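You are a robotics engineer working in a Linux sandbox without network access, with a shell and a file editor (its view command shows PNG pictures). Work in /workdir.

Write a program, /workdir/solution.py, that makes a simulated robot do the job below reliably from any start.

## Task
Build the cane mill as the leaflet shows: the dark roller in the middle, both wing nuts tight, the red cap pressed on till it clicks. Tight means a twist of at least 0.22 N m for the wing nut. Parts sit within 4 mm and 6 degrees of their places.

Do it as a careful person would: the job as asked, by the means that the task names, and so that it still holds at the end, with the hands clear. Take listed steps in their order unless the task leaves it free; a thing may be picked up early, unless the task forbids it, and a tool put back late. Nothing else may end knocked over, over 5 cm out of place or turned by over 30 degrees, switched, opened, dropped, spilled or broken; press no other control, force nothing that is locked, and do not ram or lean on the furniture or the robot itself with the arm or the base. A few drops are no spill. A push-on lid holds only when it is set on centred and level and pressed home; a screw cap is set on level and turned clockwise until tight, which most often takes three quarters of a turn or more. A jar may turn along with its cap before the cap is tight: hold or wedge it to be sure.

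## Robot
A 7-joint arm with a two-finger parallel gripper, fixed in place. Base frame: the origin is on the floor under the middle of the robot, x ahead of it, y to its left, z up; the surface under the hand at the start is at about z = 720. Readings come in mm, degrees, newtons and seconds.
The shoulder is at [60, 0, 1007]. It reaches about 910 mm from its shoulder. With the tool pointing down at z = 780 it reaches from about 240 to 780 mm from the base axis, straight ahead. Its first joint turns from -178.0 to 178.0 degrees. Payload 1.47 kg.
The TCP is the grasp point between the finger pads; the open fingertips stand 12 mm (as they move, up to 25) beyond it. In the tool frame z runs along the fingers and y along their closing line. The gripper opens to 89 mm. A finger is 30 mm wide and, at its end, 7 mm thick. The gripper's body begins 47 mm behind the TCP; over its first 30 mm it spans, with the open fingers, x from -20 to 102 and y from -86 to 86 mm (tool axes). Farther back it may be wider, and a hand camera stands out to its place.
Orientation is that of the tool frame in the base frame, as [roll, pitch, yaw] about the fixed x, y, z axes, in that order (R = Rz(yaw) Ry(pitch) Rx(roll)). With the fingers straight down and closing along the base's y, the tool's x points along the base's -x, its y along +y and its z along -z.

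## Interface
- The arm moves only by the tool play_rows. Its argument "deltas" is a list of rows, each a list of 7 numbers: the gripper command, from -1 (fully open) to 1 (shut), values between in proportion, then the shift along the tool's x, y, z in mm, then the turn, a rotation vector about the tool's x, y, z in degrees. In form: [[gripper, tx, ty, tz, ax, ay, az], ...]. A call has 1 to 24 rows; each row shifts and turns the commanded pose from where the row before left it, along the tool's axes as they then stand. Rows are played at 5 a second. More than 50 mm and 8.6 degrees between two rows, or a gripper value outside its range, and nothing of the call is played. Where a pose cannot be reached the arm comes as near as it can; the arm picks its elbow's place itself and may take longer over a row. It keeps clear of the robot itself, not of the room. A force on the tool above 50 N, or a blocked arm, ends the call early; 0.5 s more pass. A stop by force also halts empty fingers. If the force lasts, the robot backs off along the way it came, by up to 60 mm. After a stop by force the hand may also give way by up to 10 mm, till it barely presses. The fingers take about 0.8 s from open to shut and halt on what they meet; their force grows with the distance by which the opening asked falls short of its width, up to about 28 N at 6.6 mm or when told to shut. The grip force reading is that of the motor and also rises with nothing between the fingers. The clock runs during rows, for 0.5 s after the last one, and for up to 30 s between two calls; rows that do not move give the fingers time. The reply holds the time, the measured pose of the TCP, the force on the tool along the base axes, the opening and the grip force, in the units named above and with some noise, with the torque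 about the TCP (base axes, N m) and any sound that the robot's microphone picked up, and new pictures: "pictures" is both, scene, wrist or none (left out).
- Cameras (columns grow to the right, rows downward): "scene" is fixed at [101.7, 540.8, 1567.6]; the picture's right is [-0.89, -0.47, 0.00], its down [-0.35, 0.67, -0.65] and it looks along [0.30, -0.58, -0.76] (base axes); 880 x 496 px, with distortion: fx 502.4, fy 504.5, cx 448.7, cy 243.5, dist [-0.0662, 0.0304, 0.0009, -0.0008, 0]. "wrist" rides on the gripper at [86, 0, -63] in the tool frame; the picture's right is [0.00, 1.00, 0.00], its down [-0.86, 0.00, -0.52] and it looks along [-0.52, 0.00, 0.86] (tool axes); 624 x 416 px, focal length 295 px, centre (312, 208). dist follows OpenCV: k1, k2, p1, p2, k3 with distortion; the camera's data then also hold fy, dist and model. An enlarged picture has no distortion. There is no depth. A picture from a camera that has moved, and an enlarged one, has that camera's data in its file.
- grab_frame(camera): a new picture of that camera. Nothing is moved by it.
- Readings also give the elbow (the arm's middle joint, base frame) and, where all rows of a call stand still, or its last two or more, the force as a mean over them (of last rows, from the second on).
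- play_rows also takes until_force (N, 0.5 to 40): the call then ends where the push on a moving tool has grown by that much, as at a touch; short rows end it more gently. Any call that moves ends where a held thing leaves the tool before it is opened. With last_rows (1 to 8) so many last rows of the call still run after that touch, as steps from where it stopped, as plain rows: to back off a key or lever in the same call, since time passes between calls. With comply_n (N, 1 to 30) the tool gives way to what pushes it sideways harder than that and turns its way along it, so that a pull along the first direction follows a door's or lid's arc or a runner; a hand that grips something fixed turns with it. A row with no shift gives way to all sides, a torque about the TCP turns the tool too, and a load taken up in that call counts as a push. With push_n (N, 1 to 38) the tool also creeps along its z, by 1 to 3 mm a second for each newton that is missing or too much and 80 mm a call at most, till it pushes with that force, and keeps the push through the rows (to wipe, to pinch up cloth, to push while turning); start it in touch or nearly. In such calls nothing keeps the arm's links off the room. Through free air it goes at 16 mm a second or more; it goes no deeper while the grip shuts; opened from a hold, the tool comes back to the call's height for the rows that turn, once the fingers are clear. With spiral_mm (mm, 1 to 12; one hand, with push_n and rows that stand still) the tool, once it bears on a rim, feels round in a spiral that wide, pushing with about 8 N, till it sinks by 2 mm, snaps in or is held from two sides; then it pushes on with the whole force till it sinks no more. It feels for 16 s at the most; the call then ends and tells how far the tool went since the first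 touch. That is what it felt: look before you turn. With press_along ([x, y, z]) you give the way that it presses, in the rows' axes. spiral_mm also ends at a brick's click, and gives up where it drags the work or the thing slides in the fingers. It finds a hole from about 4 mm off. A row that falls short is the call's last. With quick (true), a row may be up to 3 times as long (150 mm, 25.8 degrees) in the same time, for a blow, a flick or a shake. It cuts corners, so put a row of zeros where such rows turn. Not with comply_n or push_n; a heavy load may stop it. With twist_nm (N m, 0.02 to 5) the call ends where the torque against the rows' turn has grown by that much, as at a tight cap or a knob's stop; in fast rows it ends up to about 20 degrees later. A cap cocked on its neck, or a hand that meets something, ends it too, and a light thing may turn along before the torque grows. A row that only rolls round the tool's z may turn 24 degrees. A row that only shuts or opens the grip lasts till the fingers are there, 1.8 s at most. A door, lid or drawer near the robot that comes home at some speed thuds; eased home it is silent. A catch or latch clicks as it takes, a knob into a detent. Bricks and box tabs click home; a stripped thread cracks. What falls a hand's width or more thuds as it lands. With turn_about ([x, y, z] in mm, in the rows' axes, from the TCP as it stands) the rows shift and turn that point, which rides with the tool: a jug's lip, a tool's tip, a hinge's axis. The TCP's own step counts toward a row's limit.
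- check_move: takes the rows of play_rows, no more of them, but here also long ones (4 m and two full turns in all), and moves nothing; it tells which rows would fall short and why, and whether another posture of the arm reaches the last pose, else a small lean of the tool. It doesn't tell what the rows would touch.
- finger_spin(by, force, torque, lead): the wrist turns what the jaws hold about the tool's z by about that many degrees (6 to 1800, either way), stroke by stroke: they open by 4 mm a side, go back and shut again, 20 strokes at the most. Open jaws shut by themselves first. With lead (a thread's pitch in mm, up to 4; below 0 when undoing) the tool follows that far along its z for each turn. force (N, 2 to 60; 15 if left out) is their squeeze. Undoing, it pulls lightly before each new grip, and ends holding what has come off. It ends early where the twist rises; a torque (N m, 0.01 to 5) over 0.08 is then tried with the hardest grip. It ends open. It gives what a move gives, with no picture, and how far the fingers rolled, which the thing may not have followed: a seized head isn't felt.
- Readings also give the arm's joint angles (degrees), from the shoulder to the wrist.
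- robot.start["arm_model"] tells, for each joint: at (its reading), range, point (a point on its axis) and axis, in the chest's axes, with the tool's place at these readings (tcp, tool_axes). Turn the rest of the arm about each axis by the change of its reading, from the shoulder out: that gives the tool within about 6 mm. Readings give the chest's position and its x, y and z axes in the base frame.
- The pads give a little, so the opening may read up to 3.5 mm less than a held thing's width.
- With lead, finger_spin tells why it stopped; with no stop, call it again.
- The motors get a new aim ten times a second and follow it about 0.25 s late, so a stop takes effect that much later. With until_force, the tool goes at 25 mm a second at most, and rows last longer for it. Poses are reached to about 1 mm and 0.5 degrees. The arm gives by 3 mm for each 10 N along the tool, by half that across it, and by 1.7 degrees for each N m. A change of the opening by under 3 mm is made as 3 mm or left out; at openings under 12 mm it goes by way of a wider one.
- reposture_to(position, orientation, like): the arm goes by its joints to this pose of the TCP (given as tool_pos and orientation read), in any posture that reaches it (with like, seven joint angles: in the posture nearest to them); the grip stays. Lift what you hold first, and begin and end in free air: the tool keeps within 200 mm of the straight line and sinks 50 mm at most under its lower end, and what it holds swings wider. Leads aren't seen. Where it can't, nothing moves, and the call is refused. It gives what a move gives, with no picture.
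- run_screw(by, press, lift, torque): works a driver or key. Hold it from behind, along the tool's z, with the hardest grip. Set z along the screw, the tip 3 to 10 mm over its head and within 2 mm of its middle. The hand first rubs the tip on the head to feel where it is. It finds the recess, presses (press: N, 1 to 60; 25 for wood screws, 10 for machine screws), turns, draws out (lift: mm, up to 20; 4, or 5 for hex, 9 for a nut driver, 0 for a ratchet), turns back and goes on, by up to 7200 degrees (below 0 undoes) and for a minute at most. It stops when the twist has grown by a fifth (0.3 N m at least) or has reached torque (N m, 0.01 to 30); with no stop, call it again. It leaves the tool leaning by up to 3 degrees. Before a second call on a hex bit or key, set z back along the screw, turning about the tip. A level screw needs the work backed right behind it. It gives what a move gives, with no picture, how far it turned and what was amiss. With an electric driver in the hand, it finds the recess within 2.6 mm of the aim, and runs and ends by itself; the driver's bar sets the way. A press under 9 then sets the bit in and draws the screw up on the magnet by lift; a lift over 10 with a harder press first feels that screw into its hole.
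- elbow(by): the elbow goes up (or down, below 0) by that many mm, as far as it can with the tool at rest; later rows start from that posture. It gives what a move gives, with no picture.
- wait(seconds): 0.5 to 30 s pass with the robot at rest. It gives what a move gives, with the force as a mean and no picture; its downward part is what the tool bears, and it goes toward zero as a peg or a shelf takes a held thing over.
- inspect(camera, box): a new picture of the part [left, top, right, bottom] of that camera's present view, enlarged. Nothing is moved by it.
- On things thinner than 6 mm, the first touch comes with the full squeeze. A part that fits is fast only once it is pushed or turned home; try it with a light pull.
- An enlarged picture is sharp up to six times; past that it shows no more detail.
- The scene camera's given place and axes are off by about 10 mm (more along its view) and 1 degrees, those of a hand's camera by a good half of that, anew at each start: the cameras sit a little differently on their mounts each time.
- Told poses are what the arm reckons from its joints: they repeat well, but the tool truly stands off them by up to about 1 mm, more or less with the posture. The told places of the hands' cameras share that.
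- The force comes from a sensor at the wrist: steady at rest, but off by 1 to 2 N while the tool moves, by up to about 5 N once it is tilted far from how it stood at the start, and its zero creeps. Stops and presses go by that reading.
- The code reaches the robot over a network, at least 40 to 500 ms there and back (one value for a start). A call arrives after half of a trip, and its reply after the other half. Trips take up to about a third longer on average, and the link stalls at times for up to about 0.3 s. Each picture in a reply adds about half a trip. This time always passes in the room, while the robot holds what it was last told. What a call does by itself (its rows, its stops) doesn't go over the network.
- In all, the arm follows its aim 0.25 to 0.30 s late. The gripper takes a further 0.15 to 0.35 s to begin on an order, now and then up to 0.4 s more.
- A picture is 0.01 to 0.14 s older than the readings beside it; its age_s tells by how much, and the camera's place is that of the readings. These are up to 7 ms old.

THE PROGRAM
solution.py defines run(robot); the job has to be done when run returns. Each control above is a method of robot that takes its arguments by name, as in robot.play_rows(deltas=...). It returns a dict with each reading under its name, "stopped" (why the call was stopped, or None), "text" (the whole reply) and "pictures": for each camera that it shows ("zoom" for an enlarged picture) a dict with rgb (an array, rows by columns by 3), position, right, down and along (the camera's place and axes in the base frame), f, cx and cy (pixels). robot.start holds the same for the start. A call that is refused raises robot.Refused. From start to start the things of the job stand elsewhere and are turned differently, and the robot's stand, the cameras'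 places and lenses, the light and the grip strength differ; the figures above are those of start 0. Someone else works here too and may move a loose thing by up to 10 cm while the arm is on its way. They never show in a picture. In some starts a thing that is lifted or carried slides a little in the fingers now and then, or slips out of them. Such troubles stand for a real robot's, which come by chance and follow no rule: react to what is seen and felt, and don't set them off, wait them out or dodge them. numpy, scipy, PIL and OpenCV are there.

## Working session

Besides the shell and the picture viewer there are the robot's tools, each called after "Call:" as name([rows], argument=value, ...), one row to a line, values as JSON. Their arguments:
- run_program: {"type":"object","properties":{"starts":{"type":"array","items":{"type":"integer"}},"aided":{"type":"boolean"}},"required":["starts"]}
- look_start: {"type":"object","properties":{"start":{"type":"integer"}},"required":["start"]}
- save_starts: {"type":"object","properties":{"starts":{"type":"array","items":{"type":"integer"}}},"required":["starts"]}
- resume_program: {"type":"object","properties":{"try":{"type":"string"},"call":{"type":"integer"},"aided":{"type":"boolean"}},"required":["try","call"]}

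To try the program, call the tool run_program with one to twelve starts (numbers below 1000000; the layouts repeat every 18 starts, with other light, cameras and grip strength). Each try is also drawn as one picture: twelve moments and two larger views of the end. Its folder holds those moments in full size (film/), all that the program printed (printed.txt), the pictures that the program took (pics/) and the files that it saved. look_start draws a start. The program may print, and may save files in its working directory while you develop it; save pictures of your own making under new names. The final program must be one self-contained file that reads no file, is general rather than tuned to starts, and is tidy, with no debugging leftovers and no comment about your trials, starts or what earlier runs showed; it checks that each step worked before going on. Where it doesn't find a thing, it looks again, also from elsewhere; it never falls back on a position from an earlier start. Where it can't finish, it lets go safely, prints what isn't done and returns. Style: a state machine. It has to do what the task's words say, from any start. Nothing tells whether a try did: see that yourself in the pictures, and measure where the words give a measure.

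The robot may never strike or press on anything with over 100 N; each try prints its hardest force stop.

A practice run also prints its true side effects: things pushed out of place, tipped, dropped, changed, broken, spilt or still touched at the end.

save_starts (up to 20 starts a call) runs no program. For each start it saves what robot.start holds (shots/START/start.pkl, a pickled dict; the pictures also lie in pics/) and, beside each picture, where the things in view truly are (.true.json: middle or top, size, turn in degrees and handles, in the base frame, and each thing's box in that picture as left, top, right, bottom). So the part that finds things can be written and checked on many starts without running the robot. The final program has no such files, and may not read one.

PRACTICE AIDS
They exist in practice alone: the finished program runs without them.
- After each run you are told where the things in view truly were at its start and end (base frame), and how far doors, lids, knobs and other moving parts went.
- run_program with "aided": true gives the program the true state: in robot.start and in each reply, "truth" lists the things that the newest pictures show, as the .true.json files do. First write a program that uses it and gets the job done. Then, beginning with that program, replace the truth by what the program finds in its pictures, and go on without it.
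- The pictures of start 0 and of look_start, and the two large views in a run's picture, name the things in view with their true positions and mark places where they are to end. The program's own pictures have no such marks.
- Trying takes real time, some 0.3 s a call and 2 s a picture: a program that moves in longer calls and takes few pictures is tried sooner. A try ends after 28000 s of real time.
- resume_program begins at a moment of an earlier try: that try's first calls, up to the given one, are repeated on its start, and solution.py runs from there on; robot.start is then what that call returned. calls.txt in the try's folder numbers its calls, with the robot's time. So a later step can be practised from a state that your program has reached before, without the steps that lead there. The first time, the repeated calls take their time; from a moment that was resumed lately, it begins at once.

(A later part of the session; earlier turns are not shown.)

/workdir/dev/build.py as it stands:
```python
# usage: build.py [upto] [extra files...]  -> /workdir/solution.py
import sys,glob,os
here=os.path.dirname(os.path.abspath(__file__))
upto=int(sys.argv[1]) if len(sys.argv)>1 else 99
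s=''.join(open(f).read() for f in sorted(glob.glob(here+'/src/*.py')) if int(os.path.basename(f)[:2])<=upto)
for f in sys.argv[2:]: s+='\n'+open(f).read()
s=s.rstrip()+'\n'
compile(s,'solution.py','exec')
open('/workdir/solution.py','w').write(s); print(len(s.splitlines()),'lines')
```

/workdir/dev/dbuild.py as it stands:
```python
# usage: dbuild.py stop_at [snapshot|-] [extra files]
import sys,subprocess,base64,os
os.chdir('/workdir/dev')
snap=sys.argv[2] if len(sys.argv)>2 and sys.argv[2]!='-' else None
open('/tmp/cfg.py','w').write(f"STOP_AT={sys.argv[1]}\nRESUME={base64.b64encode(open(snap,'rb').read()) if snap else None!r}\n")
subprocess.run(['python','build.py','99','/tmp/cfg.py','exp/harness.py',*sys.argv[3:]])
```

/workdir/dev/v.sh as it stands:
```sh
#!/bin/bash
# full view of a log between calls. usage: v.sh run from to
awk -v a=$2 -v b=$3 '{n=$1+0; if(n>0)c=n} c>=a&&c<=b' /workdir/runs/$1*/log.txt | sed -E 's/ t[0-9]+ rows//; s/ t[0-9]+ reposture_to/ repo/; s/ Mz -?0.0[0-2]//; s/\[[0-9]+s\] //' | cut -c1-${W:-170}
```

```bash
cd /workdir/dev; W=190 ./v.sh 037 108 244 | grep -vE "repo |review" | head -120
```

```text
108 CHOOSE middle lower bush
  plan bush [450.8 -79.6 761.1]@71 build=False gROUGH32 hc2.1 c2.1 lean 0/0 spin 4/4 to [451. -78.8 787.7]
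108 LOCATE middle lower bush
  113 6r z91 -> at [451. -78.8 877.5] e[-0. 0. -0.3] F [0.3 -0.4 -0.2] w 88.40 
  114 fit bush s 0.77 d(tool) [0.3 0. 0.2] rot [0.2 -0.3 0.4]
  114 fit bush s 0.86 d(tool) [0.1 -0.2 0.4] rot [1.2 -1.3 -0.1]
  114 fit bush s 0.83 d(tool) [-3.9 -1.3 4.3] rot [1.3 -1.4 -0.5]
  114 fit bush s 0.55 d(tool) [-4.9 -1.2 5.3] rot [1. -0.6 0.1]
  114 fit bush s 0.85 d(tool) [0. -0. 0.] rot [0. -0. -0.]
114 GRAB middle lower bush
  115 3r z0 -> at [451. -78.8 877.7] e[-0. 0. -0.1] F [-0.2 -0.3 0.] w 37.20 
  116 1r z0 -> at [451.8 -79.5 877.7] e[-0. -0.1 0.3] F [-0.2 -0.2 0.2] w 37.20 
  117 19r z90 {uf: 6} -> at [452. -79.3 786.9] e[0.2 0.1 -0.4] F [-0.1 -0.3 0.3] w 37.20 
  118 3r z0 -> at [452.5 -78.3 788.5] e[0.7 1.1 1.2] F [-0.5 1.2 2.6] Mz 0.05 w 28.70 
  119 6r z-24 {uf: 10} -> part [-28.1 -60.1 59.] yaw -177.1 tilt 69.1 e[-0.3 0. -0.5] F [-0.2 0. -0.4] w 9.50 
  120 8r z-175 -> part [-28. -59.8 235.2] yaw -177.1 tilt 69.1 e[-0.2 0.3 0.6] F [-0.2 -0.2 -0.6] w 9.50 
120 LAY_DOWN middle lower bush
  121 3r z0 -> part [-27.9 -59.8 234.9] yaw -177.1 tilt 69.1 e[-0.1 0.3 0.3] F [-0.2 -0.3 -0.5] w 9.50 
  123 24r z118 {uf: 4} -> part [-145.3 487.3 116.2] yaw -105.9 tilt 68.9 e[-0.2 0.3 0.] F [-0.2 -0.5 -0.4] w 9.20 
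  124 24r z118 {uf: 4} -> part [-144.7 487.1 17.8] yaw -105.9 tilt 68.9 F [-0.2 -0.8 0.8] w 9.20 @22: touch
  125 3r z0 -> at [325.4 459.1 769.7] e[0.4 0.2 -0.1] F [0.1 -0.4 0.3] w 38.80 
  126 9r z-200 -> at [324.6 459. 969.4] e[-0.5 0.1 -0.5] F [0. -0.4 0.] w 38.80 
126 SEARCH middle lower bush
  127 3r z0 -> at [324.6 459.1 969.4] e[-0.5 0.2 -0.5] F [-0.1 -0.2 0.1] w 88.70 
  found [bush [329.1 449.8 734.1]@70 s0.88] missing [] leads []
136 CHOOSE middle lower bush
  plan bush [237.8 367.5 731.5]@0 build=True g0 hc0.0 c0.4 lean 0/0 spin 6/-4 to [480.7 -31. 791.3]
136 LOCATE middle lower bush
  141 7r z128 -> at [237.6 367.2 840.8] e[-0.2 -0.3 -0.1] F [0.3 -0. -0.3] w 88.70 
  142 fit bush s 0.81 d(tool) [-0.3 0.2 -0.5] rot [0.5 -0.4 -1.2]
  142 fit bush s 0.86 d(tool) [-0. 0.1 0.] rot [0. 0. -0.]
142 PICK middle lower bush
  143 3r z0 -> at [237.7 367.2 841.] e[-0.1 -0.3 0.1] F [0.2 -0.2 0.2] w 48.50 
  144 1r z-0 -> at [237.5 367. 840.9] e[-0.4 0.1 -0.3] F [0.1 -0.3 0.2] w 48.50 
  145 13r z90 {uf: 8} -> at [237.8 366.4 751.] e[-0.1 -0.4 -0.2] F [0.3 -0.3 0.1] w 48.50 
  146 3r z0 -> at [237.8 366.4 751.1] e[-0.1 -0.4 -0.1] F [0.1 -0.3 0.1] w 0.00 
  147 3r z0 -> at [237.8 366.5 751.2] e[-0.1 -0.3 0.] F [0.1 -0.3 0.1] w 47.60 
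147 TROUBLE in pick: the bush is not between the fingers
147 RECOVER middle lower bush
  148 9r z-218 -> at [237.9 366.9 969.4] e[-0. 0. 0.4] F [0.2 -0.3 -0.2] w 47.90 
148 SEARCH middle lower bush
  149 3r z0 -> at [237.9 367. 969.4] e[-0. 0.1 0.4] F [0. -0.4 -0.1] w 88.70 
  found [bush [255.5 273.5 731.5]@0 s0.80] missing [] leads []
158 CHOOSE middle lower bush
  plan bush [597.3 217.7 731.5]@0 build=True g0 hc1.8 c1.8 lean 0/0 spin -6/-4 to [480.7 -31. 795.8]
158 LOCATE middle lower bush
  163 7r z124 -> at [597.1 217.5 845.3] e[-0.2 -0.2 -0.1] F [0.2 -0.5 -0.4] w 88.70 
  164 fit bush s 0.78 d(tool) [-0.9 0.3 -0.5] rot [0.6 0.4 -1.2]
  164 fit bush s 0.79 d(tool) [0.8 -0.2 -0.6] rot [0.9 0.8 -1.5]
  164 fit bush s 0.78 d(tool) [-3.6 -0.9 3.2] rot [1. 0.9 -1.6]
  164 fit bush s 0.76 d(tool) [-7.5 -1.5 6.7] rot [-0.2 1.9 -0.1]
  164 fit bush s 0.84 d(tool) [-0.1 0.1 -0.] rot [0. 0. -0.]
164 PICK middle lower bush
  165 3r z0 -> at [597.1 217.5 845.4] e[-0.2 -0.2 0.] F [-0.1 -0.7 -0.1] w 47.90 
  166 1r z-0 -> at [596.3 217. 845.6] e[-0.1 0.1 0.] F [0.1 -0.3 0.4] w 47.90 
  167 13r z90 {uf: 8} -> at [596.4 216.8 755.5] e[0.1 -0.1 -0.1] F [-0.1 -0.8 -0.1] w 47.90 
  168 3r z0 -> at [596.4 216.9 755.7] e[0.1 -0. 0.1] F [-0.1 -0.6 -0.] w 31.30 
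  169 9r z-225 -> part [115.4 248.5 225.6] yaw -150.3 tilt 0.1 e[0.1 0.4 0.6] F [-0.1 -0.4 -0.3] w 31.30 
169 SEAT middle lower bush
  171 8r z160 -> part [0.2 0.9 65.1] yaw -179.8 tilt 0.1 e[0.2 0.9 0.2] F [-0.3 -0.3 -0.9] w 31.30 
  172 fit bush s 0.91 d(tool) [0.9 1. -0.1] rot [0. -0.7 0.1]
  173 1r z13 -> part [0.7 -0.2 52.] yaw -179.9 tilt 0.0 e[0.7 -0.2 0.2] F [0.2 -0.6 -0.2] w 31.30 
  174 7r z11 {uf: 6} -> part [-0.1 0.2 42.7] yaw -179.9 tilt 0.0 e[-0. 0.2 2.3] F [-2.2 -0. 3.9] w 31.30 
  175 3r z0 -> at [480.2 -30.9 797.9] e[-0. 0.1 2.3] F [-0. -0.5 0.4] w 39.30 
175 TWIST middle lower bush
  176 2r z-19 -> at [480.3 -30.7 814.4] e[-0.4 0.3 0.] F [0. -0.4 0.4] w 39.30 
  177 3r z0 -> at [480.7 -30.7 814.3] e[0. 0.3 -0.1] F [-0.2 -0.4 0.1] w 39.30 
  178 5r z11 {uf: 4} -> at [481.2 -30.7 803.7] e[0.5 0.3 0.3] F [0. -0.3 0.3] w 39.30 
  179 3r z0 -> at [481.2 -30.7 803.9] e[0.5 0.3 0.5] F [0.1 -0.2 0.4] w 31.30 
  180 3r z0 {push_n: 5} -> part [-0.1 0.2 42.7] yaw -179.9 tilt 0.0 F [-2.4 0. 5.7] w 31.30 
  181 4r z0 {push_n: 5} -> part [-0.2 0.3 42.5] yaw -177.0 tilt 0.1 F [-2. -0. 4.8] Mz -0.06 w 31.30 
  182 5r z0 {push_n: 5} -> part [-0.1 0.9 42.3] yaw 177.2 tilt 0.1 F [-1.5 1.7 4.3] Mz 0.04 w 31.30 
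  183 4r z0 {push_n: 5} -> part [0.2 0.3 40.9] yaw 174.1 tilt 0.2 F [-0.2 0.1 3.6] w 31.30 
  184 6r z0 {push_n: 5} -> part [-0.2 0.1 38.7] yaw 174.1 tilt 0.1 F [-0.7 0.1 3.9] w 31.30 
  185 4r z0 {push_n: 5} -> part [0.4 0.3 38.] yaw 171.0 tilt 0.2 F [0.5 0.2 3.9] Mz 0.06 w 30.80 
  186 4r z0 {push_n: 5} -> part [0.3 0.1 37.8] yaw 167.8 tilt 0.1 F [-0.2 0.4 5.8] Mz -0.07 w 30.40 
  187 4r z0 {push_n: 5} -> part [0.4 0.3 37.6] yaw 165.1 tilt 0.2 F [0.3 0.6 4.5] Mz -0.07 w 29.90 
  188 4r z0 {push_n: 5} -> part [-1.3 0.1 33.9] yaw 162.1 tilt 0.2 F [0.4 0.9 0.3] w 29.60 
  189 6r z0 {push_n: 5} -> part [-0.2 -0. 30.2] yaw 162.1 tilt 0.1 F [-1.3 -0.1 3.4] w 29.60 
  190 3r z0 -> at [481. -31. 791.4] e[-0.1 0. 0.] F [0.2 -0.5 -0.1] w 39.30 
190 PRESS middle lower bush
  191 1r z-13 -> at [480.7 -30.9 801.9] e[0. 0.1 -2.6] F [-0.1 0. 0.3] w 39.30 
  192 3r z0 -> at [480.8 -30.9 801.9] e[0.1 0.1 -2.6] F [0.1 -0.1 0.3] w 18.00 
  193 7r z9 {uf: 3} -> at [481. -31. 798.5] F [0.2 -0.2 -0.1] w 18.00 @5: touch
  194 8r z-25 -> at [480.6 -31. 823.4] e[-0. -0. -0.3] F [0. -0.2 0.1] w 18.00 
194 CHECK middle lower bush
  195 7r z-145 -> at [480.4 -31.1 968.7] e[-0.3 -0.1 -0.3] F [0.1 -0.3 -0.4] w 18.00 
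  197 4r z0 -> at [461.3 -88. 968.7] e[-0.9 0.1 -0.3] F [0.1 -0.4 -0.1] w 18.00 
  198 fit bush s 0.86 d(tool) [0.6 0.3 -0.4] rot [0.3 -1. 0.9]
198 CHOOSE left lower bush
  plan bush [255.5 273.5 731.5]@0 build=True g0 hc0.0 c1.0 lean 0/0 spin 7/-42 to [480.8 20. 791.3]
198 LOCATE left lower bush
  199 3r z0 -> at [461.5 -87.8 968.7] e[-0.7 0.3 -0.3] F [0.3 -0.1 -0.1] w 88.70 
  204 7r z128 -> at [255.3 273.4 841.3] e[-0.2 -0.1 0.4] F [0.1 -0.3 -0.1] w 88.70 
  205 fit bush s 0.83 d(tool) [-0.1 0.4 0.3] rot [0.1 0. -0.2]
  205 fit bush s 0.85 d(tool) [0.1 0. -0.] rot [0. 0. 0.]
205 PICK left lower bush
  206 3r z0 -> at [255.4 273.5 841.4] e[-0.1 -0. 0.5] F [0.2 -0.6 0.2] w 47.90 
  207 1r z0 -> at [256.7 273.3 841.2] e[0.8 0.1 0.5] F [0.2 -0.7 0.2] w 47.90 
  208 13r z90 {uf: 8} -> at [256. 273.3 750.6] e[0.1 0.1 -0.1] F [-0.3 -0.6 -0.3] w 47.90 
  209 3r z0 -> at [255.9 273.2 750.7] e[0. -0. 0.] F [-0.1 -0.4 0.1] w 30.80 
  210 9r z-225 -> part [-225.3 304. 225.7] yaw -132.3 tilt 0.1 e[0. 0.2 0.7] F [0.3 0. -1.4] w 30.80 
210 SEAT left lower bush
  212 7r z156 -> part [0.1 51.1 69.] yaw -135.0 tilt 0.1 e[0.1 0.1 0.1] F [0.6 -0.4 -0.9] w 30.80 
  213 fit bush s 0.89 d(tool) [-0.1 0.8 -0.2] rot [0. -0.8 -0.5]
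  214 1r z18 -> part [-0.1 51. 51.9] yaw -135.1 tilt 0.3 e[-0. 0. 0.1] F [0. -0.2 -0.3] w 30.80 
  215 7r z11 {uf: 6} -> part [0.1 51.3 42.4] yaw -135.0 tilt 0.3 e[0.2 0.3 2.] F [-2.2 -0.2 4.2] w 30.80 
  216 3r z0 -> at [480.9 20.3 792.8] e[0.2 0.3 2.] F [0. -0.3 -0.] w 38.80 
216 TWIST left lower bush
  217 2r z-23 -> at [480.6 20.3 814.2] e[-0.2 0.2 0.1] F [-0.1 -0.8 0.] w 38.80 
  218 3r z0 -> at [480.6 20.2 814.] e[-0.2 0.1 -0.1] F [0. -0.6 0.1] w 38.80 
  219 5r z11 {uf: 4} -> at [480.9 20.3 803.3] e[0.1 0.2 0.2] F [0.1 -0.2 -0.2] w 38.80 
  220 3r z0 -> at [480.8 20.4 803.5] e[0. 0.3 0.4] F [-0. -0.1 0.1] w 30.80 
  221 3r z0 {push_n: 5} -> part [0.2 51.3 42.4] yaw -135.0 tilt 0.3 F [-2.6 -0.1 5.4] w 30.80 
  222 4r z0 {push_n: 5} -> part [-0.2 51.3 42.2] yaw -132.0 tilt 0.4 F [-2.6 -0.2 4.7] Mz -0.05 w 30.80 
  223 4r z0 {push_n: 5} -> part [-0.1 51.4 41.9] yaw -138.1 tilt 0.5 F [-2.9 1.1 4.3] Mz -0.04 w 29.60 
  224 3r z0 {push_n: 5} -> part [-0.1 51.5 40.9] yaw -140.9 tilt 0.6 F [-2.1 0.5 3.8] w 29.60 
  225 4r z0 {push_n: 5} -> part [0.1 51.5 40.3] yaw -143.8 tilt 0.6 F [-2.2 1.3 4.1] w 29.60 
  226 4r z0 {push_n: 5} -> part [0.2 51.7 39.9] yaw -146.8 tilt 0.5 F [-1.8 -0.5 4.1] Mz 0.08 w 29.60 
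  227 3r z0 {push_n: 5} -> part [0.2 51.5 39.6] yaw -149.9 tilt 0.6 F [-2. -0. 4.4] Mz 0.03 w 29.60 
```

```bash
cd /workdir/dev; python dbuild.py 99
```

```text
2348 lines
```

Call:
run_program(starts=[79,80,81,82,85,86])

```text
start 79: the program ran to its end; ended at 1208 s after 664 calls; force stops 0; side effects: none; picture: runs/038_start79/film.png
truly, at the start (base frame, mm): pale roller middle [699.0, 294.0, 786.0], turned -97.0 degrees; brass bush middle [489.0, 368.0, 731.0], turned -175.0 degrees; brass bush middle [381.0, 255.0, 731.0], turned 163.0 degrees; brass bush middle [264.0, 378.0, 731.0], turned -2.0 degrees; black pillar middle [478.0, -391.0, 757.0], turned -19.0 degrees; brass bush middle [292.0, 478.0, 731.0], turned -127.0 degrees; brass bush middle [290.0, 246.0, 731.0], turned -101.0 degrees; brass bush middle [313.0, 329.0, 731.0], turned 91.0 degrees; dark king roller middle [377.0, 415.0, 798.0], turned -70.0 degrees; red head beam middle [270.0, -237.0, 726.0], turned 85.0 degrees; yellow gear middle [413.0, 102.0, 731.0], turned 178.0 degrees; yellow gear middle [667.0, -21.0, 731.0], turned 1.0 degrees; black pillar middle [374.0, -345.0, 757.0], turned -89.0 degrees; yellow gear middle [546.0, -220.0, 731.0], turned 115.0 degrees; mill crank middle [408.0, -124.0, 751.0], turned 56.0 degrees; juice strainer middle [321.0, 18.0, 744.0], turned -101.0 degrees
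truly, at the end (base frame, mm): pale roller middle [531.0, -30.0, 818.0], turned 15.0 degrees; brass bush middle [531.0, 72.0, 761.0], turned -178.0 degrees; brass bush middle [698.0, 176.0, 731.0], turned 112.0 degrees; brass bush middle [640.0, 263.0, 733.0], turned -36.0 degrees; black pillar middle [530.0, -86.0, 801.0], turned -37.0 degrees; brass bush middle [530.0, 20.0, 761.0], turned -176.0 degrees; brass bush middle [531.0, -30.0, 761.0], turned 2.0 degrees; dark king roller middle [530.0, 20.0, 830.0], turned -90.0 degrees; red head beam middle [531.0, 21.0, 845.0], turned -90.0 degrees; yellow gear middle [413.0, 99.0, 731.0], turned 174.0 degrees; yellow gear middle [667.0, -21.0, 731.0], turned 1.0 degrees; black pillar middle [530.0, 127.0, 801.0], turned 15.0 degrees; yellow gear middle [546.0, -220.0, 731.0], turned 115.0 degrees; mill crank middle [408.0, -124.0, 751.0], turned 56.0 degrees; juice strainer middle [481.0, 21.0, 765.0], turned -90.0 degrees; pale roller middle [531.0, 72.0, 818.0], turned 15.0 degrees
ENDED SystemError('the bush is not where it was')
built 11 calls 664 real 2061s cpu 171s

start 80: the program ran to its end; ended at 1776 s after 887 calls; force stops 0; side effects: none; picture: runs/038_start80/film.png
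truly, at the start (base frame, mm): pale roller middle [358.0, 536.0, 786.0], turned 158.0 degrees; brass bush middle [601.0, 556.0, 731.0], turned 172.0 degrees; brass bush middle [333.0, 226.0, 731.0], turned -110.0 degrees; brass bush middle [235.0, 338.0, 731.0], turned -17.0 degrees; black pillar middle [266.0, -429.0, 757.0], turned -24.0 degrees; brass bush middle [573.0, 143.0, 731.0], turned -14.0 degrees; brass bush middle [393.0, 441.0, 731.0], turned -110.0 degrees; brass bush middle [697.0, 352.0, 731.0], turned 34.0 degrees; dark king roller middle [354.0, 299.0, 798.0], turned 51.0 degrees; red head beam middle [412.0, -197.0, 726.0], turned -61.0 degrees; yellow gear middle [572.0, -429.0, 731.0], turned 89.0 degrees; yellow gear middle [544.0, -147.0, 731.0], turned -170.0 degrees; black pillar middle [276.0, -300.0, 757.0], turned 118.0 degrees; yellow gear middle [623.0, -263.0, 731.0], turned -168.0 degrees; mill crank middle [384.0, 14.0, 751.0], turned 109.0 degrees; juice strainer middle [316.0, 95.0, 744.0], turned -86.0 degrees
truly, at the end (base frame, mm): pale roller middle [481.0, 121.0, 818.0], turned -165.0 degrees; brass bush middle [481.0, 19.0, 849.0], turned -137.0 degrees; black pillar middle [481.0, 176.0, 801.0], turned 97.0 degrees; dark king roller middle [480.0, 70.0, 830.0], turned 0.0 degrees; red head beam middle [481.0, 70.0, 845.0], turned 90.0 degrees; yellow gear middle [481.0, 121.0, 871.0], turned -165.0 degrees; yellow gear middle [480.0, 70.0, 871.0], turned 180.0 degrees; black pillar middle [481.0, -36.0, 801.0], turned 120.0 degrees; yellow gear middle [481.0, 19.0, 871.0], turned 105.0 degrees; mill crank middle [435.0, 70.0, 912.0], turned 180.0 degrees; juice strainer middle [431.0, 70.0, 765.0], turned -90.0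 degrees; pale roller middle [481.0, 20.0, 818.0], turned -165.0 degrees; wing nut middle [480.0, -36.0, 864.0], turned -23.0 degrees; wing nut middle [480.0, 176.0, 864.0], turned -11.0 degrees; red shaft cap middle [479.0, 70.0, 907.0], turned -144.0 degrees; strainer holder middle [316.0, 95.0, 728.0], turned -86.0 degrees
built 20 calls 887 real 3167s cpu 185s

start 81: the program ran to its end; ended at 453 s after 274 calls; force stops 0; side effects: none; picture: runs/038_start81/film.png
truly, at the start (base frame, mm): pale roller middle [289.0, 623.0, 786.0], turned -110.0 degrees; brass bush middle [751.0, 378.0, 731.0], turned -60.0 degrees; brass bush middle [613.0, 424.0, 731.0], turned 83.0 degrees; brass bush middle [279.0, 312.0, 731.0], turned 161.0 degrees; black pillar middle [714.0, -225.0, 757.0], turned -70.0 degrees; brass bush middle [334.0, 426.0, 731.0], turned -123.0 degrees; brass bush middle [356.0, 296.0, 731.0], turned -86.0 degrees; brass bush middle [326.0, 526.0, 731.0], turned 106.0 degrees; dark king roller middle [640.0, 145.0, 768.0], turned 129.0 degrees; red head beam middle [377.0, -86.0, 726.0], turned 89.0 degrees; yellow gear middle [496.0, -251.0, 731.0], turned 29.0 degrees; yellow gear middle [294.0, -248.0, 731.0], turned 107.0 degrees; black pillar middle [579.0, -44.0, 757.0], turned -109.0 degrees; yellow gear middle [387.0, -278.0, 731.0], turned -52.0 degrees; mill crank middle [467.0, -130.0, 751.0], turned 45.0 degrees; juice strainer middle [375.0, 132.0, 744.0], turned -83.0 degrees
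truly, at the end (base frame, mm): pale roller middle [289.0, 623.0, 786.0], turned -110.0 degrees; brass bush middle [751.0, 378.0, 731.0], turned -60.0 degrees; brass bush middle [613.0, 424.0, 731.0], turned 83.0 degrees; brass bush middle [279.0, 312.0, 731.0], turned 161.0 degrees; black pillar middle [714.0, -225.0, 757.0], turned -70.0 degrees; brass bush middle [334.0, 426.0, 731.0], turned -123.0 degrees; brass bush middle [356.0, 296.0, 731.0], turned -86.0 degrees; brass bush middle [326.0, 526.0, 731.0], turned 106.0 degrees; dark king roller middle [640.0, 145.0, 768.0], turned 129.0 degrees; red head beam middle [377.0, -86.0, 726.0], turned 89.0 degrees; yellow gear middle [496.0, -251.0, 731.0], turned 29.0 degrees; yellow gear middle [294.0, -248.0, 731.0], turned 107.0 degrees; black pillar middle [579.0, -44.0, 757.0], turned -109.0 degrees; yellow gear middle [387.0, -278.0, 731.0], turned -52.0 degrees; mill crank middle [467.0, -130.0, 751.0], turned 45.0 degrees; juice strainer middle [307.0, -379.0, 722.0], turned 164.0 degrees
ENDED SystemError('the strainer cannot be taken')
built 0 calls 274 real 802s cpu 119s

start 82: the program ran to its end; ended at 1774 s after 1054 calls; force stops 0; side effects: trio cap on the floor; picture: runs/038_start82/film.png
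truly, at the start (base frame, mm): pale roller middle [336.0, 527.0, 786.0], turned 45.0 degrees; brass bush middle [343.0, 265.0, 731.0], turned -77.0 degrees; brass bush middle [608.0, 135.0, 731.0], turned -111.0 degrees; brass bush middle [416.0, 355.0, 731.0], turned -136.0 degrees; black pillar middle [303.0, -107.0, 757.0], turned 118.0 degrees; brass bush middle [233.0, 362.0, 731.0], turned -123.0 degrees; brass bush middle [304.0, 112.0, 731.0], turned 28.0 degrees; brass bush middle [405.0, 284.0, 731.0], turned -32.0 degrees; dark king roller middle [387.0, 93.0, 798.0], turned 25.0 degrees; red head beam middle [350.0, -258.0, 726.0], turned 173.0 degrees; yellow gear middle [542.0, -195.0, 731.0], turned -42.0 degrees; yellow gear middle [311.0, -415.0, 731.0], turned 105.0 degrees; black pillar middle [649.0, -272.0, 757.0], turned -109.0 degrees; yellow gear middle [386.0, -48.0, 731.0], turned 95.0 degrees; mill crank middle [461.0, -389.0, 751.0], turned -87.0 degrees; juice strainer middle [298.0, -7.0, 744.0], turned -65.0 degrees
truly, at the end (base frame, mm): pale roller middle [481.0, 70.0, 818.0], turned -75.0 degrees; black pillar middle [480.0, 125.0, 801.0], turned -150.0 degrees; dark king roller middle [481.0, 19.0, 830.0], turned 0.0 degrees; red head beam middle [481.0, 19.0, 845.0], turned -90.0 degrees; yellow gear middle [481.0, 19.0, 871.0], turned 0.0 degrees; yellow gear middle [481.0, 70.0, 871.0], turned 105.0 degrees; black pillar middle [481.0, -86.0, 801.0], turned -138.0 degrees; yellow gear middle [481.0, -32.0, 871.0], turned 105.0 degrees; mill crank middle [436.0, 19.0, 911.0], turned -180.0 degrees; juice strainer middle [431.0, 19.0, 765.0], turned 90.0 degrees; pale roller middle [481.0, -32.0, 818.0], turned -75.0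 degrees; wing nut middle [480.0, 126.0, 864.0], turned -10.0 degrees; wing nut middle [480.0, -86.0, 864.0], turned 148.0 degrees; strainer holder middle [297.0, -7.0, 728.0], turned -65.0 degrees
ENDED SystemError('no red cap was found')
built 19 calls 1054 real 3175s cpu 161s

start 85: the program ran to its end; ended at 1643 s after 896 calls; force stops 0; side effects: none; picture: runs/038_start85/film.png
truly, at the start (base frame, mm): pale roller middle [670.0, 440.0, 786.0], turned 43.0 degrees; brass bush middle [659.0, 170.0, 731.0], turned 111.0 degrees; brass bush middle [294.0, -49.0, 731.0], turned 11.0 degrees; brass bush middle [373.0, 412.0, 731.0], turned 29.0 degrees; black pillar middle [441.0, -299.0, 757.0], turned -27.0 degrees; brass bush middle [313.0, 92.0, 731.0], turned 7.0 degrees; brass bush middle [358.0, 207.0, 731.0], turned -75.0 degrees; brass bush middle [283.0, 250.0, 731.0], turned 102.0 degrees; dark king roller middle [389.0, 84.0, 798.0], turned -160.0 degrees; red head beam middle [333.0, -347.0, 726.0], turned -100.0 degrees; yellow gear middle [384.0, -174.0, 731.0], turned 102.0 degrees; yellow gear middle [629.0, -291.0, 731.0], turned 150.0 degrees; black pillar middle [573.0, -400.0, 757.0], turned 134.0 degrees; yellow gear middle [448.0, -484.0, 731.0], turned 38.0 degrees; mill crank middle [527.0, -234.0, 751.0], turned 49.0 degrees; juice strainer middle [407.0, -75.0, 744.0], turned -95.0 degrees
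truly, at the end (base frame, mm): pale roller middle [530.0, -83.0, 818.0], turned -75.0 degrees; brass bush middle [530.0, -82.0, 849.0], turned -43.0 degrees; black pillar middle [530.0, 75.0, 801.0], turned 82.0 degrees; dark king roller middle [530.0, -31.0, 830.0], turned -180.0 degrees; red head beam middle [531.0, -31.0, 845.0], turned -90.0 degrees; yellow gear middle [530.0, 20.0, 871.0], turned -165.0 degrees; yellow gear middle [530.0, -82.0, 871.0], turned 105.0 degrees; black pillar middle [530.0, -137.0, 801.0], turned 98.0 degrees; yellow gear middle [530.0, -31.0, 871.0], turned 90.0 degrees; mill crank middle [485.0, -32.0, 912.0], turned -179.0 degrees; juice strainer middle [481.0, -31.0, 765.0], turned -90.0 degrees; pale roller middle [530.0, 20.0, 818.0], turned -165.0 degrees; wing nut middle [530.0, -136.0, 864.0], turned 129.0 degrees; wing nut middle [530.0, 76.0, 864.0], turned -10.0 degrees; red shaft cap middle [529.0, -31.0, 907.0], turned 85.0 degrees; strainer holder middle [407.0, -75.0, 728.0], turned -95.0 degrees
built 20 calls 896 real 3010s cpu 186s

start 86: the program ran to its end; ended at 1924 s after 862 calls; force stops 0; side effects: none; picture: runs/038_start86/film.png
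truly, at the start (base frame, mm): pale roller middle [461.0, 377.0, 786.0], turned 79.0 degrees; brass bush middle [787.0, 214.0, 731.0], turned -136.0 degrees; brass bush middle [478.0, 261.0, 731.0], turned -78.0 degrees; brass bush middle [381.0, 293.0, 731.0], turned -70.0 degrees; black pillar middle [607.0, -306.0, 757.0], turned 91.0 degrees; brass bush middle [602.0, 431.0, 731.0], turned -131.0 degrees; brass bush middle [357.0, 428.0, 731.0], turned 15.0 degrees; brass bush middle [408.0, 12.0, 731.0], turned 71.0 degrees; dark king roller middle [657.0, 107.0, 798.0], turned 97.0 degrees; red head beam middle [278.0, -486.0, 726.0], turned -88.0 degrees; yellow gear middle [648.0, -380.0, 731.0], turned -119.0 degrees; yellow gear middle [384.0, -358.0, 731.0], turned -44.0 degrees; black pillar middle [506.0, -237.0, 757.0], turned -24.0 degrees; yellow gear middle [638.0, -214.0, 731.0], turned 26.0 degrees; mill crank middle [405.0, -481.0, 751.0], turned -77.0 degrees; juice strainer middle [395.0, -154.0, 744.0], turned -80.0 degrees
truly, at the end (base frame, mm): pale roller middle [530.0, -80.0, 818.0], turned -75.0 degrees; brass bush middle [530.0, -80.0, 849.0], turned 176.0 degrees; black pillar middle [530.0, 77.0, 801.0], turned 174.0 degrees; dark king roller middle [530.0, -29.0, 830.0], turned 90.0 degrees; red head beam middle [530.0, -29.0, 845.0], turned -90.0 degrees; yellow gear middle [530.0, -29.0, 871.0], turned -90.0 degrees; yellow gear middle [530.0, 22.0, 871.0], turned -75.0 degrees; black pillar middle [531.0, -136.0, 801.0], turned -58.0 degrees; yellow gear middle [530.0, -81.0, 871.0], turned 15.0 degrees; mill crank middle [485.0, -30.0, 912.0], turned -180.0 degrees; juice strainer middle [480.0, -31.0, 765.0], turned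 -90.0 degrees; pale roller middle [530.0, 22.0, 818.0], turned -165.0 degrees; wing nut middle [530.0, -136.0, 864.0], turned -36.0 degrees; wing nut middle [530.0, 76.0, 864.0], turned 170.0 degrees; red shaft cap middle [530.0, -29.0, 906.0], turned 77.0 degrees; leaflet middle [802.0, -109.0, 853.0], turned -91.0 degrees
built 20 calls 862 real 3399s cpu 124s
```

```bash
cd /workdir/runs; grep -E "TROUBLE|thud|moved \[\(|SLIDE|build=False" 038*/log.txt | cut -c1-230; cat 038*/stops.txt | grep -v "as much as was asked" | cut -c1-150 | sort -k2 | head -40
```

```text
038_start79/log.txt:87 TROUBLE in seat: the strainer did not go in
038_start79/log.txt:105 TROUBLE in seat: the strainer did not go in
038_start79/log.txt:179 TROUBLE in pick: the bush is not between the fingers
038_start79/log.txt:  plan pale roller [699.8 294.5 786.]@0 build=False g0 hc0.0 c1.2 lean 10/10 spin 32/0 to [433.3 373.3 853.8]
038_start79/log.txt:  327 t616 rows 9r z217 -> part [-95.5 354.1 148.9] yaw -135.0 tilt 0.1 F [0.1 0. -0.6] Mz 0.02 w 0.00 heard: thud | @4: the held thing left the tool
038_start79/log.txt:327 TROUBLE in set_down: the way down did not arrive (stopped in row 4: the held thing left the tool; the commanded pose is now the measured one)
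038_start79/log.txt:  plan pale roller [335.7 277.5 745.3]@90 build=False g1 hc3.6 c9.7 lean 59/33 spin -11/0 to [445.5 385.5 783.2]
038_start79/log.txt:  plan pale roller [334.3 276.3 744.1]@90 build=False g1 hc4.0 c10.5 lean 37/57 spin -4/-149 to [421.8 371.3 788.7]
038_start79/log.txt:  469 t875 reposture_to -> part [-29.4 78.6 255.2] yaw -167.7 tilt 0.5 F [1.9 -9. -1.1] Mz -0.02 w 0.00 heard: thud | stopped: the held thing left the tool
038_start79/log.txt:469 TROUBLE in seat: a move over the table was stopped (the held thing left the tool; the commanded pose is now the measured one)
038_start79/log.txt:  533 t974 reposture_to -> part [-49.8 200.3 253.7] yaw -138.0 tilt 0.5 F [5.7 -8.9 -1.4] Mz 0.00 w 0.00 heard: thud | stopped: the held thing left the tool
038_start79/log.txt:533 TROUBLE in seat: a move over the table was stopped (the held thing left the tool; the commanded pose is now the measured one)
038_start79/log.txt:  plan bush [431.4 128.7 738.4]@146 build=False g1 hc3.6 c7.3 lean 45/15 spin -6/0 to [408.5 348.5 750.5]
038_start79/log.txt:557 TROUBLE in pick: the way up was stopped (stopped in row 7: the held thing left the tool; the commanded pose is now the measured one)
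038_start79/log.txt:  plan bush [402.6 166.1 731.5]@180 build=False g1 hc4.1 c9.5 lean 57/33 spin -19/0 to [409.3 349.3 750.3]
038_start79/log.txt:584 TROUBLE in set_down: play_rows was refused: row 1 steps farther than a row can; nothing moved
038_start79/log.txt:  plan bush [392.4 318.4 733.4]@70 build=False g0 hc1.6 c5.8 lean 60/10 spin -7/0 to [401.5 341.5 748.8]
038_start79/log.txt:  635 t1159 reposture_to -> part [-3.1 71.5 254.1] yaw -149.0 tilt 0.3 F [1. -2.3 0.] Mz 0.00 w 0.00 heard: thud, thud, thud | stopped: the held thing left the tool
038_start79/log.txt:635 TROUBLE in seat: a move over the table was stopped (the held thing left the tool; the commanded pose is now the measured one)
038_start79/log.txt:  648 review bush0.15 wing0.82 gear0.85 moved [(bush, array([671.5, 166.5, 731.5]))]
038_start79/log.txt:664 TROUBLE in locate: the bush is not where it was
038_start79/log.txt: if len(s.troubles)>=MAX_TROUBLE: raise SystemError(str(e))
038_start80/log.txt:  plan bush [698.5 351.8 731.5]@0 build=False g0 hc0.0 c1.3 lean 10/10 spin 44/-6 to [335.2 378.4 750.7]
038_start80/log.txt:  plan bush [602.2 556.4 731.5]@0 build=False g0 hc0.0 c2.5 lean 20/20 spin 1/-36 to [336.3 376.1 750.1]
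038_start80/log.txt:  plan wing nut [232.6 171.9 729.3]@90 build=False g1 hc2.0 c7.0 lean 0/60 spin -162/-6 to [331.2 371.5 748.9]
038_start80/log.txt:  plan wing nut [617.4 285.6 729.3]@90 build=False g1 hc2.0 c2.6 lean 0/0 spin -130/-6 to [332.8 374.3 745.]
038_start80/log.txt:  plan wing nut [340.5 380.3 729.4]@90 build=False g2 hc3.6 c7.3 lean 57/3 spin -8/5 to [341.8 386.6 756.2]
038_start80/log.txt:  plan crank [384.6 14.3 750.]@0 build=False g1 hc2.0 c2.7 lean 0/0 spin -129/-3 to [489.3 -273.5 776.1]
038_start81/log.txt:  plan strainer [374.9 131.5 743.6]@0 build=False g1 hc2.9 c4.1 lean 10/10 spin 16/3 to [303.4 -374.5 765.2]
038_start81/log.txt:  82 review stra0.22 red_0.73 gear0.81 moved [(strainer, array([305.2, -377.5, 739.]))]
038_start81/log.txt:  plan strainer [316.5 -397.6 722.]@90 build=False g1 hc5.3 c5.3 lean 0/0 spin 4/3 to [299.6 -367.9 744.7]
038_start81/log.txt:103 TROUBLE in pick: the strainer is not between the fingers
038_start81/log.txt:  plan strainer [235.9 -407.4 722.]@90 build=False g1 hc5.3 c8.3 lean 0/0 spin -8/3 to [299.6 -367.9 744.7]
038_start81/log.txt:  126 t198 reposture_to -> part [-169.2 -515.5 227.2] yaw -149.6 tilt 90.2 F [-0.2 -0.4 -0.3] Mz -0.01 w 28.10 heard: thud | stopped: the held thing left the tool
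038_start81/log.txt:126 TROUBLE in set_down: a move over the table was stopped (the held thing left the tool; the commanded pose is now the measured one)
038_start81/log.txt:  plan strainer [308.8 -391.3 722.]@90 build=False g1 hc5.3 c5.9 lean 0/0 spin 12/-131 to [307.9 -366.8 744.7]
038_start81/log.txt:  plan strainer [305.5 -377.4 722.1]@84 build=False gROUGH39 hc4.2 c4.2 lean 15/15 spin -43/-43 to [292.3 -374.1 749.6]
038_start81/log.txt:178 TROUBLE in grab: the strainer did not come out
038_start81/log.txt:  plan strainer [310.9 -368.8 722.]@90 build=False g1 hc5.3 c5.9 lean 0/0 spin 38/-131 to [307.9 -366.8 744.7]
038_start81/log.txt:  plan strainer [305.5 -376.4 722.]@90 build=False g1 hc5.3 c5.9 lean 0/0 spin 47/-131 to [307.9 -366.8 744.7]
038_start81/log.txt:  plan strainer [305.5 -376.3 722.]@90 build=False g1 hc5.3 c5.9 lean 0/0 spin 47/-131 to [307.9 -366.8 744.7]
038_start81/log.txt:256 TROUBLE in pick: the strainer is not between the fingers
038_start81/log.txt:  plan strainer [306.6 -378.4 722.]@90 build=False g1 hc5.3 c8.9 lean 0/0 spin 45/-131 to [307.9 -366.8 744.7]
038_start81/log.txt:274 TROUBLE in choose: the strainer cannot be taken
038_start81/log.txt: if len(s.troubles)>=MAX_TROUBLE: raise SystemError(str(e))
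038_start82/log.txt:355 TROUBLE in pick: the way up was stopped (stopped in row 5: the held thing left the tool; the commanded pose is now the measured one)
038_start82/log.txt:  plan wing nut [590.2 -55.5 729.3]@90 build=False g1 hc3.2 c7.7 lean 0/60 spin 85/-6 to [329.9 369.2 750.4]
038_start82/log.txt:  plan wing nut [232.1 102.3 729.3]@90 build=False g1 hc3.9 c5.7 lean 15/15 spin 3/-6 to [335.5 378.9 749.]
038_start82/log.txt:  plan wing nut [334. 381.9 729.4]@90 build=False g3 hc3.6 c7.3 lean 57/3 spin -7/-2 to [340.9 387.2 756.2]
038_start82/log.txt:  866 t1626 rows 11r z-287 -> part [50.4 -411.2 223.9] yaw 132.7 tilt 0.1 F [0.9 -0.4 -0.2] Mz -0.01 w 0.00 heard: thud | @9: the held thing left the tool
038_start82/log.txt:866 TROUBLE in pick: the way up was stopped (stopped in row 9: the held thing left the tool; the commanded pose is now the measured one)
038_start82/log.txt:  867 t1628 rows 4r z0 -> part [50.4 -411.2 223.9] yaw 132.6 tilt 0.1 e[0. 0. 0.] F [0.6 -0.3 0.] Mz -0.01 w 0.00 heard: thud
038_start82/log.txt:922 TROUBLE in choose: no red cap was found
038_start82/log.txt:966 TROUBLE in choose: no red cap was found
038_start82/log.txt:1010 TROUBLE in choose: no red cap was found
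038_start82/log.txt:1054 TROUBLE in choose: no red cap was found
038_start82/log.txt: if len(s.troubles)>=MAX_TROUBLE: raise SystemError(str(e))
038_start85/log.txt:  plan pale roller [669.4 438.7 786.]@0 build=False g0 hc1.6 c2.9 lean 10/10 spin -4/-3 to [444.7 345.5 851.8]
038_start85/log.txt:  plan wing nut [387.3 268.6 729.3]@90 build=False g1 hc5.5 c12.1 lean 57/33 spin 126/0 to [406.7 346.7 750.1]
038_start85/log.txt:  504 review wing0.38 rack0.89 moved [(wing nut, array([391.8, 332.6, 732.1]))]
038_start85/log.txt:  526 t841 reposture_to -> part [-84.5 294.5 252.4] yaw -82.2 tilt 0.5 F [3.4 -2.7 -0.8] Mz -0.01 w 0.00 heard: thud | stopped: the held thing left the tool
038_start85/log.txt:526 TROUBLE in seat: a move over the table was stopped (the held thing left the tool; the commanded pose is now the measured one)
038_start85/log.txt:  plan wing nut [364.2 -8.3 729.3]@90 build=False g1 hc2.0 c5.9 lean 0/60 spin -111/0 to [385.2 325.2 748.9]
038_start85/log.txt:  plan wing nut [262.8 167.2 729.4]@90 build=False g2 hc2.0 c6.3 lean 0/60 spin 135/11 to [383.9 326.6 748.9]
038_start86/log.txt:352 TROUBLE in pick: the bush is not between the fingers
038_start86/log.txt:  plan bush [787.1 214.9 731.5]@0 build=False g0 hc0.0 c1.2 lean 10/10 spin -0/3 to [386.4 362.6 750.7]
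038_start86/log.txt:  plan wing nut [344.2 203.5 729.3]@90 build=False g1 hc5.5 c12.4 lean 57/33 spin -75/0 to [406.7 346.7 750.1]
038_start86/log.txt:  plan wing nut [440.8 88. 729.3]@90 build=False g1 hc2.0 c8.1 lean 0/60 spin -131/0 to [385.2 325.2 748.9]
038_start86/log.txt:  plan red cap [270. 29.2 726.2]@0 build=False g0 hc0.9 c2.6 lean 10/10 spin -94/0 to [394.1 334.1 748.8]
759 stopped in row 10: the torque grew by the amount asked; the commanded pose is now the measured one
222 stopped in row 3: the held thing left the tool; the commanded pose is now the measured one
327 stopped in row 4: the held thing left the tool; the commanded pose is now the measured one
102 stopped in row 5: it sank and bears again, or is held from two sides; the commanded pose is now the measured one
114 stopped in row 5: it sank and bears again, or is held from two sides; the commanded pose is now the measured one
78 stopped in row 5: it sank and bears again, or is held from two sides; the commanded pose is now the measured one
84 stopped in row 5: it sank and bears again, or is held from two sides; the commanded pose is now the measured one
87 stopped in row 5: it sank and bears again, or is held from two sides; the commanded pose is now the measured one
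355 stopped in row 5: the held thing left the tool; the commanded pose is now the measured one
557 stopped in row 7: the held thing left the tool; the commanded pose is now the measured one
653 stopped in row 8: the torque grew by the amount asked; the commanded pose is now the measured one
705 stopped in row 8: the torque grew by the amount asked; the commanded pose is now the measured one
866 stopped in row 9: the held thing left the tool; the commanded pose is now the measured one
598 stopped in row 9: the torque grew by the amount asked; the commanded pose is now the measured one
601 stopped in row 9: the torque grew by the amount asked; the commanded pose is now the measured one
613 stopped in row 9: the torque grew by the amount asked; the commanded pose is now the measured one
731 stopped in row 9: the torque grew by the amount asked; the commanded pose is now the measured one
745 stopped in row 9: the torque grew by the amount asked; the commanded pose is now the measured one
126 the held thing left the tool; the commanded pose is now the measured one
469 the held thing left the tool; the commanded pose is now the measured one
526 the held thing left the tool; the commanded pose is now the measured one
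533 the held thing left the tool; the commanded pose is now the measured one
635 the held thing left the tool; the commanded pose is now the measured one
```

```bash
cd /workdir/dev; W=200 ./v.sh 038_start79 62 125 | grep -vE "repo |review"
```

```text
  65 6r z114 -> at [320.7 17.7 855.1] e[-0.3 -0.4 -0.2] F [0.8 -0.1 -0.4] w 88.80 
  66 fit strainer s 0.83 d(tool) [-0.2 0. 0.] rot [0.1 -0.1 0.4]
  66 fit strainer s 0.94 d(tool) [0.2 -0. -0.] rot [-0. 0. -0.]
66 PICK strainer
  67 3r z0 -> at [320.8 17.6 855.3] e[-0.2 -0.5 0.] F [0.4 -0.1 0.] w 20.00 
  68 1r z0 -> at [320.8 17.6 855.3] e[-0.1 -0.5 0.1] F [0.5 -0.2 0.3] w 20.00 
  69 13r z90 {uf: 8} -> at [320.7 17.9 765.1] e[-0.2 -0.3 -0.1] F [0.7 -0.3 -0.1] w 20.00 
  70 3r z0 -> at [320.6 17.9 765.1] e[-0.3 -0.3 -0.1] F [0.5 -0.3 0.] w 4.10 
  71 9r z-220 -> part [-170.9 0.5 224.8] yaw -101.7 tilt 0.0 e[0.1 -0.2 -0.2] F [0.3 -0.1 -0.5] w 4.10 
71 SEAT strainer
  73 7r z149 -> part [-50.2 -0.2 75.9] yaw -89.9 tilt 0.2 e[-0.8 -0.5 0.] F [0.7 0.1 -0.9] w 4.10 
  74 fit strainer s 0.93 d(tool) [0.9 0.4 1.] rot [-0. 0.1 -0.]
  75 1r z21 -> part [-50. -0.4 53.5] yaw -90.0 tilt 0.1 e[-0.5 -0.5 -0.3] F [0.2 0. -0.4] w 4.10 
  76 13r z33 {uf: 6} -> part [-49. -0.1 31.2] yaw -89.9 tilt 0.1 F [0.1 -0.4 1.] w 4.10 @9: touch
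  77 8r z12 {uf: 9} -> part [-49.1 -0.2 31.2] yaw -89.9 tilt 0.1 F [0.1 -0.7 0.7] w 4.10 @4: touch
  78 5r z0 {push_n: 9, spiral_mm: 2.5, press_along: [0.0017452672917961497, 0.0006982835947694624, 0.9999982332194903]} -> part [-49.2 -0.6 30.9] yaw -89.5 tilt 0.4 F [-1. -1.6 7.4] w 4.10 went: [-0.5
  79 7r z10 {uf: 6} -> part [-50.1 -0.9 30.7] yaw -89.5 tilt 0.3 F [-0.3 1.6 0.9] w 4.10 @2: touch
  80 8r z11 {uf: 9} -> part [-50. -0.9 30.7] yaw -89.4 tilt 0.3 F [1.5 2.2 -0.2] w 4.10 @4: touch
  81 5r z0 {push_n: 9, spiral_mm: 2.5, press_along: [0.0017267238038838047, -0.003924168728587649, 0.999990809620116]} -> part [-50.2 0.6 30.9] yaw -90.1 tilt 1.2 F [1.4 -0.7 7.2] Mz 0.03 w 4.10 went:
  82 7r z10 {uf: 6} -> part [-50.2 0.1 30.8] yaw -89.2 tilt 0.2 F [0.5 0.1 0.] w 4.10 @3: touch
  83 8r z11 {uf: 9} -> part [-49.9 -0.4 30.9] yaw -89.2 tilt 0.4 F [0.6 -0.3 0.8] Mz -0.03 w 4.10 @4: touch
  84 5r z0 {push_n: 9, spiral_mm: 2.5, press_along: [0.00312445338112326, 0.008777792543938073, 0.9999565931324844]} -> part [-49.8 0.8 30.7] yaw -88.6 tilt 0.2 F [-0.6 0.7 7.4] w 4.10 went: [0.7, 1.1
  85 7r z10 {uf: 6} -> part [-49.5 0.9 30.7] yaw -89.6 tilt 0.1 F [-0.1 0. 0.3] w 4.10 @2: touch
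  86 8r z11 {uf: 9} -> part [-49.3 0.1 30.8] yaw -90.6 tilt 0.1 F [-0.1 0. 0.4] w 4.10 @4: touch
  87 5r z0 {push_n: 9, spiral_mm: 2.5, press_along: [0.002785876480022644, 0.002334550677081619, 0.9999933943608701]} -> part [-50. 0.7 30.7] yaw -90.1 tilt 1.9 F [-0.8 -1.1 7.3] w 4.10 went: [-1.9, 0
87 TROUBLE in seat: the strainer did not go in
87 RECOVER strainer
  88 4r z0 -> part [-49.9 0.7 30.7] yaw -90.1 tilt 1.9 e[0.1 0. 0.] F [-0.1 -0.2 0.] w 4.10 
  89 9r z-194 -> part [-49.4 0.9 225.3] yaw -90.1 tilt 1.9 e[0.6 0.2 0.2] F [0.2 0. -0.9] w 4.10 
89 SEAT strainer
  91 7r z150 -> part [-49.7 -0.1 74.7] yaw -90.1 tilt 0.2 e[-0.3 -0.4 0.1] F [0.6 -0. -1.2] w 4.10 
  92 fit strainer s 0.97 d(tool) [0.4 0.2 0.9] rot [-0.1 -0.4 -0.1]
  93 1r z20 -> part [-50. -0.6 53.3] yaw -90.1 tilt 0.0 e[-0.5 -0.6 -0.4] F [0.3 -0.3 -0.4] w 4.10 
  94 13r z33 {uf: 6} -> part [-49.1 -0.5 30.] yaw -90.1 tilt 0.0 F [0. 0.1 0.2] w 4.10 @9: touch
  95 8r z10 {uf: 9} -> part [-49.1 -0.4 30.] yaw -90.1 tilt 0.0 F [0.8 0. -0.2] w 4.10 @4: touch
  96 5r z0 {push_n: 9, spiral_mm: 2.5, press_along: [-0.005062336559218687, 0.003489311270055492, 0.9999810985490787]} -> part [-49.8 -0.2 29.5] yaw -88.0 tilt 0.4 F [-1.2 -1.1 7.2] Mz -0.26 w 4.10 we
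  97 7r z8 {uf: 6} -> part [-50.4 -0.4 29.5] yaw -89.9 tilt 0.2 F [0.8 0. -0.3] w 4.10 @3: touch
  98 8r z9 {uf: 9} -> part [-50.2 -0.4 29.6] yaw -90.9 tilt 0.2 F [2.9 0.3 -1.] Mz 0.07 w 4.10 @4: touch
  99 5r z0 {push_n: 9, spiral_mm: 2.5, press_along: [-0.005063289243944683, 0.0020450105608782842, 0.9999850904057708]} -> part [-50.7 0.5 29.5] yaw -90.0 tilt 0.9 F [0.3 -1.7 6.8] w 4.10 went: [-0.3,
  100 7r z8 {uf: 6} -> part [-50.3 0.3 29.4] yaw -90.6 tilt 0.4 F [0.9 -0.3 0.] w 4.10 @3: touch
  101 8r z10 {uf: 9} -> part [-49.3 0.2 29.3] yaw -90.6 tilt 0.1 F [0. -0.3 1.] w 4.10 @4: touch
  102 5r z0 {push_n: 9, spiral_mm: 2.5, press_along: [0.0011230095924064248, 0.010821364718070865, 0.9999408167062157]} -> part [-49.5 -0.6 29.] yaw -90.8 tilt 0.4 F [-0.1 -0.9 7.3] w 4.10 went: [-0.3
  103 6r z8 {uf: 6} -> part [-49.1 -0.6 29.] yaw -90.1 tilt 0.1 F [-0.8 0. 2.] w 4.10 @3: touch
  104 7r z9 {uf: 9} -> part [-49.4 0.2 29.2] yaw -89.5 tilt 0.4 F [0.2 0.1 0.4] w 4.10 @4: touch
  105 5r z0 {push_n: 9, spiral_mm: 2.5, press_along: [-0.008267905078570456, 0.0013421034237911622, 0.9999649196366901]} -> part [-49.4 0.7 28.9] yaw -90.2 tilt 0.5 F [-0.6 -0.8 7.3] Mz 0.08 w 4.10 we
105 TROUBLE in seat: the strainer did not go in
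105 RECOVER strainer
  106 4r z0 -> part [-49.3 0.7 28.9] yaw -90.2 tilt 0.4 e[0. 0. 0.] F [-4.1 -1.4 7.3] Mz 0.12 w 4.10 
  107 9r z-196 -> part [-49.6 1.8 222.4] yaw -89.3 tilt 0.5 e[-0.4 1.4 -2.6] F [0.6 0. -0.8] w 4.10 
107 SEAT strainer
  109 7r z152 -> part [-49.9 -0.6 72.2] yaw -89.8 tilt 0.2 e[-0.5 -0.7 -0.5] F [0.5 -0.1 -1.2] w 4.10 
  110 fit strainer s 0.94 d(tool) [0.4 0.1 -0.3] rot [0.2 0. -0.1]
  111 1r z19 -> part [-49.8 -0.5 53.4] yaw -89.8 tilt 0.0 e[-0.3 -0.4 -0.3] F [0.2 0. -0.7] w 4.10 
  112 13r z33 {uf: 6} -> part [-49.2 -0.5 28.9] yaw -89.8 tilt 0.0 F [-0.1 0. 0.6] w 4.10 @9: touch
  113 7r z10 {uf: 9} -> part [-49.2 -0.5 28.9] yaw -89.8 tilt 0.0 F [-0.2 0.2 0.3] w 4.10 @4: touch
  114 5r z0 {push_n: 9, spiral_mm: 2.5, press_along: [-0.003839714899748529, -0.00017453249544311492, 0.9999926130366651]} -> part [-50.4 0.6 29.1] yaw -90.1 tilt 0.4 F [-1.9 -0.1 7.] Mz 0.03 w 4.10 w
  115 6r z8 {uf: 6} -> part [-49.4 0.7 28.8] yaw -90.1 tilt 0.2 F [0.1 -0.1 0.2] w 4.10 @3: touch
  116 7r z9 {uf: 9} -> part [-49.2 0.3 29.1] yaw -90.1 tilt 0.3 F [-0.5 -0.3 0.1] w 4.10 @3: touch
  117 5r z0 {push_n: 9, spiral_mm: 2.5, press_along: [-0.0020994170257891956, -0.002427017859611751, 0.9999948510029744]} -> part [-49.2 0.6 28.8] yaw -89.8 tilt 0.6 F [-0.1 0.8 7.3] Mz -0.18 w 4.10 w
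  118 6r z8 {uf: 6} -> part [-49.2 0.6 28.7] yaw -90.0 tilt 0.3 F [-0.9 -0.7 0.9] w 4.10 @3: touch
  119 3r z0 -> at [481.4 20.8 790.9] e[-0.1 0.1 0.3] F [0.1 -0.4 -0.4] w 10.70 
119 CHECK strainer
  120 8r z-179 -> at [481.3 20.5 969.7] e[-0.1 -0.2 0.4] F [0.2 -0.2 -0.5] w 10.70 
  122 4r z0 -> at [421.8 20.6 969.8] e[0.3 0.1 -0.] F [-0.2 -0.3 -0.3] w 10.70 
  123 fit strainer s 0.91 d(tool) [1.1 0.5 -1.] rot [-0.9 0.7 -0.2]
123 CHOOSE middle lower bush
  plan bush [289.7 246.6 731.5]@0 build=True g0 hc0.0 c0.4 lean 0/0 spin 1/2 to [530.4 20.4 791.3]
123 LOCATE middle lower bush
  124 3r z0 -> at [421.9 20.6 969.8] e[0.4 0.1 -0.] F [0.3 -0.3 -0.2] w 88.80 
```

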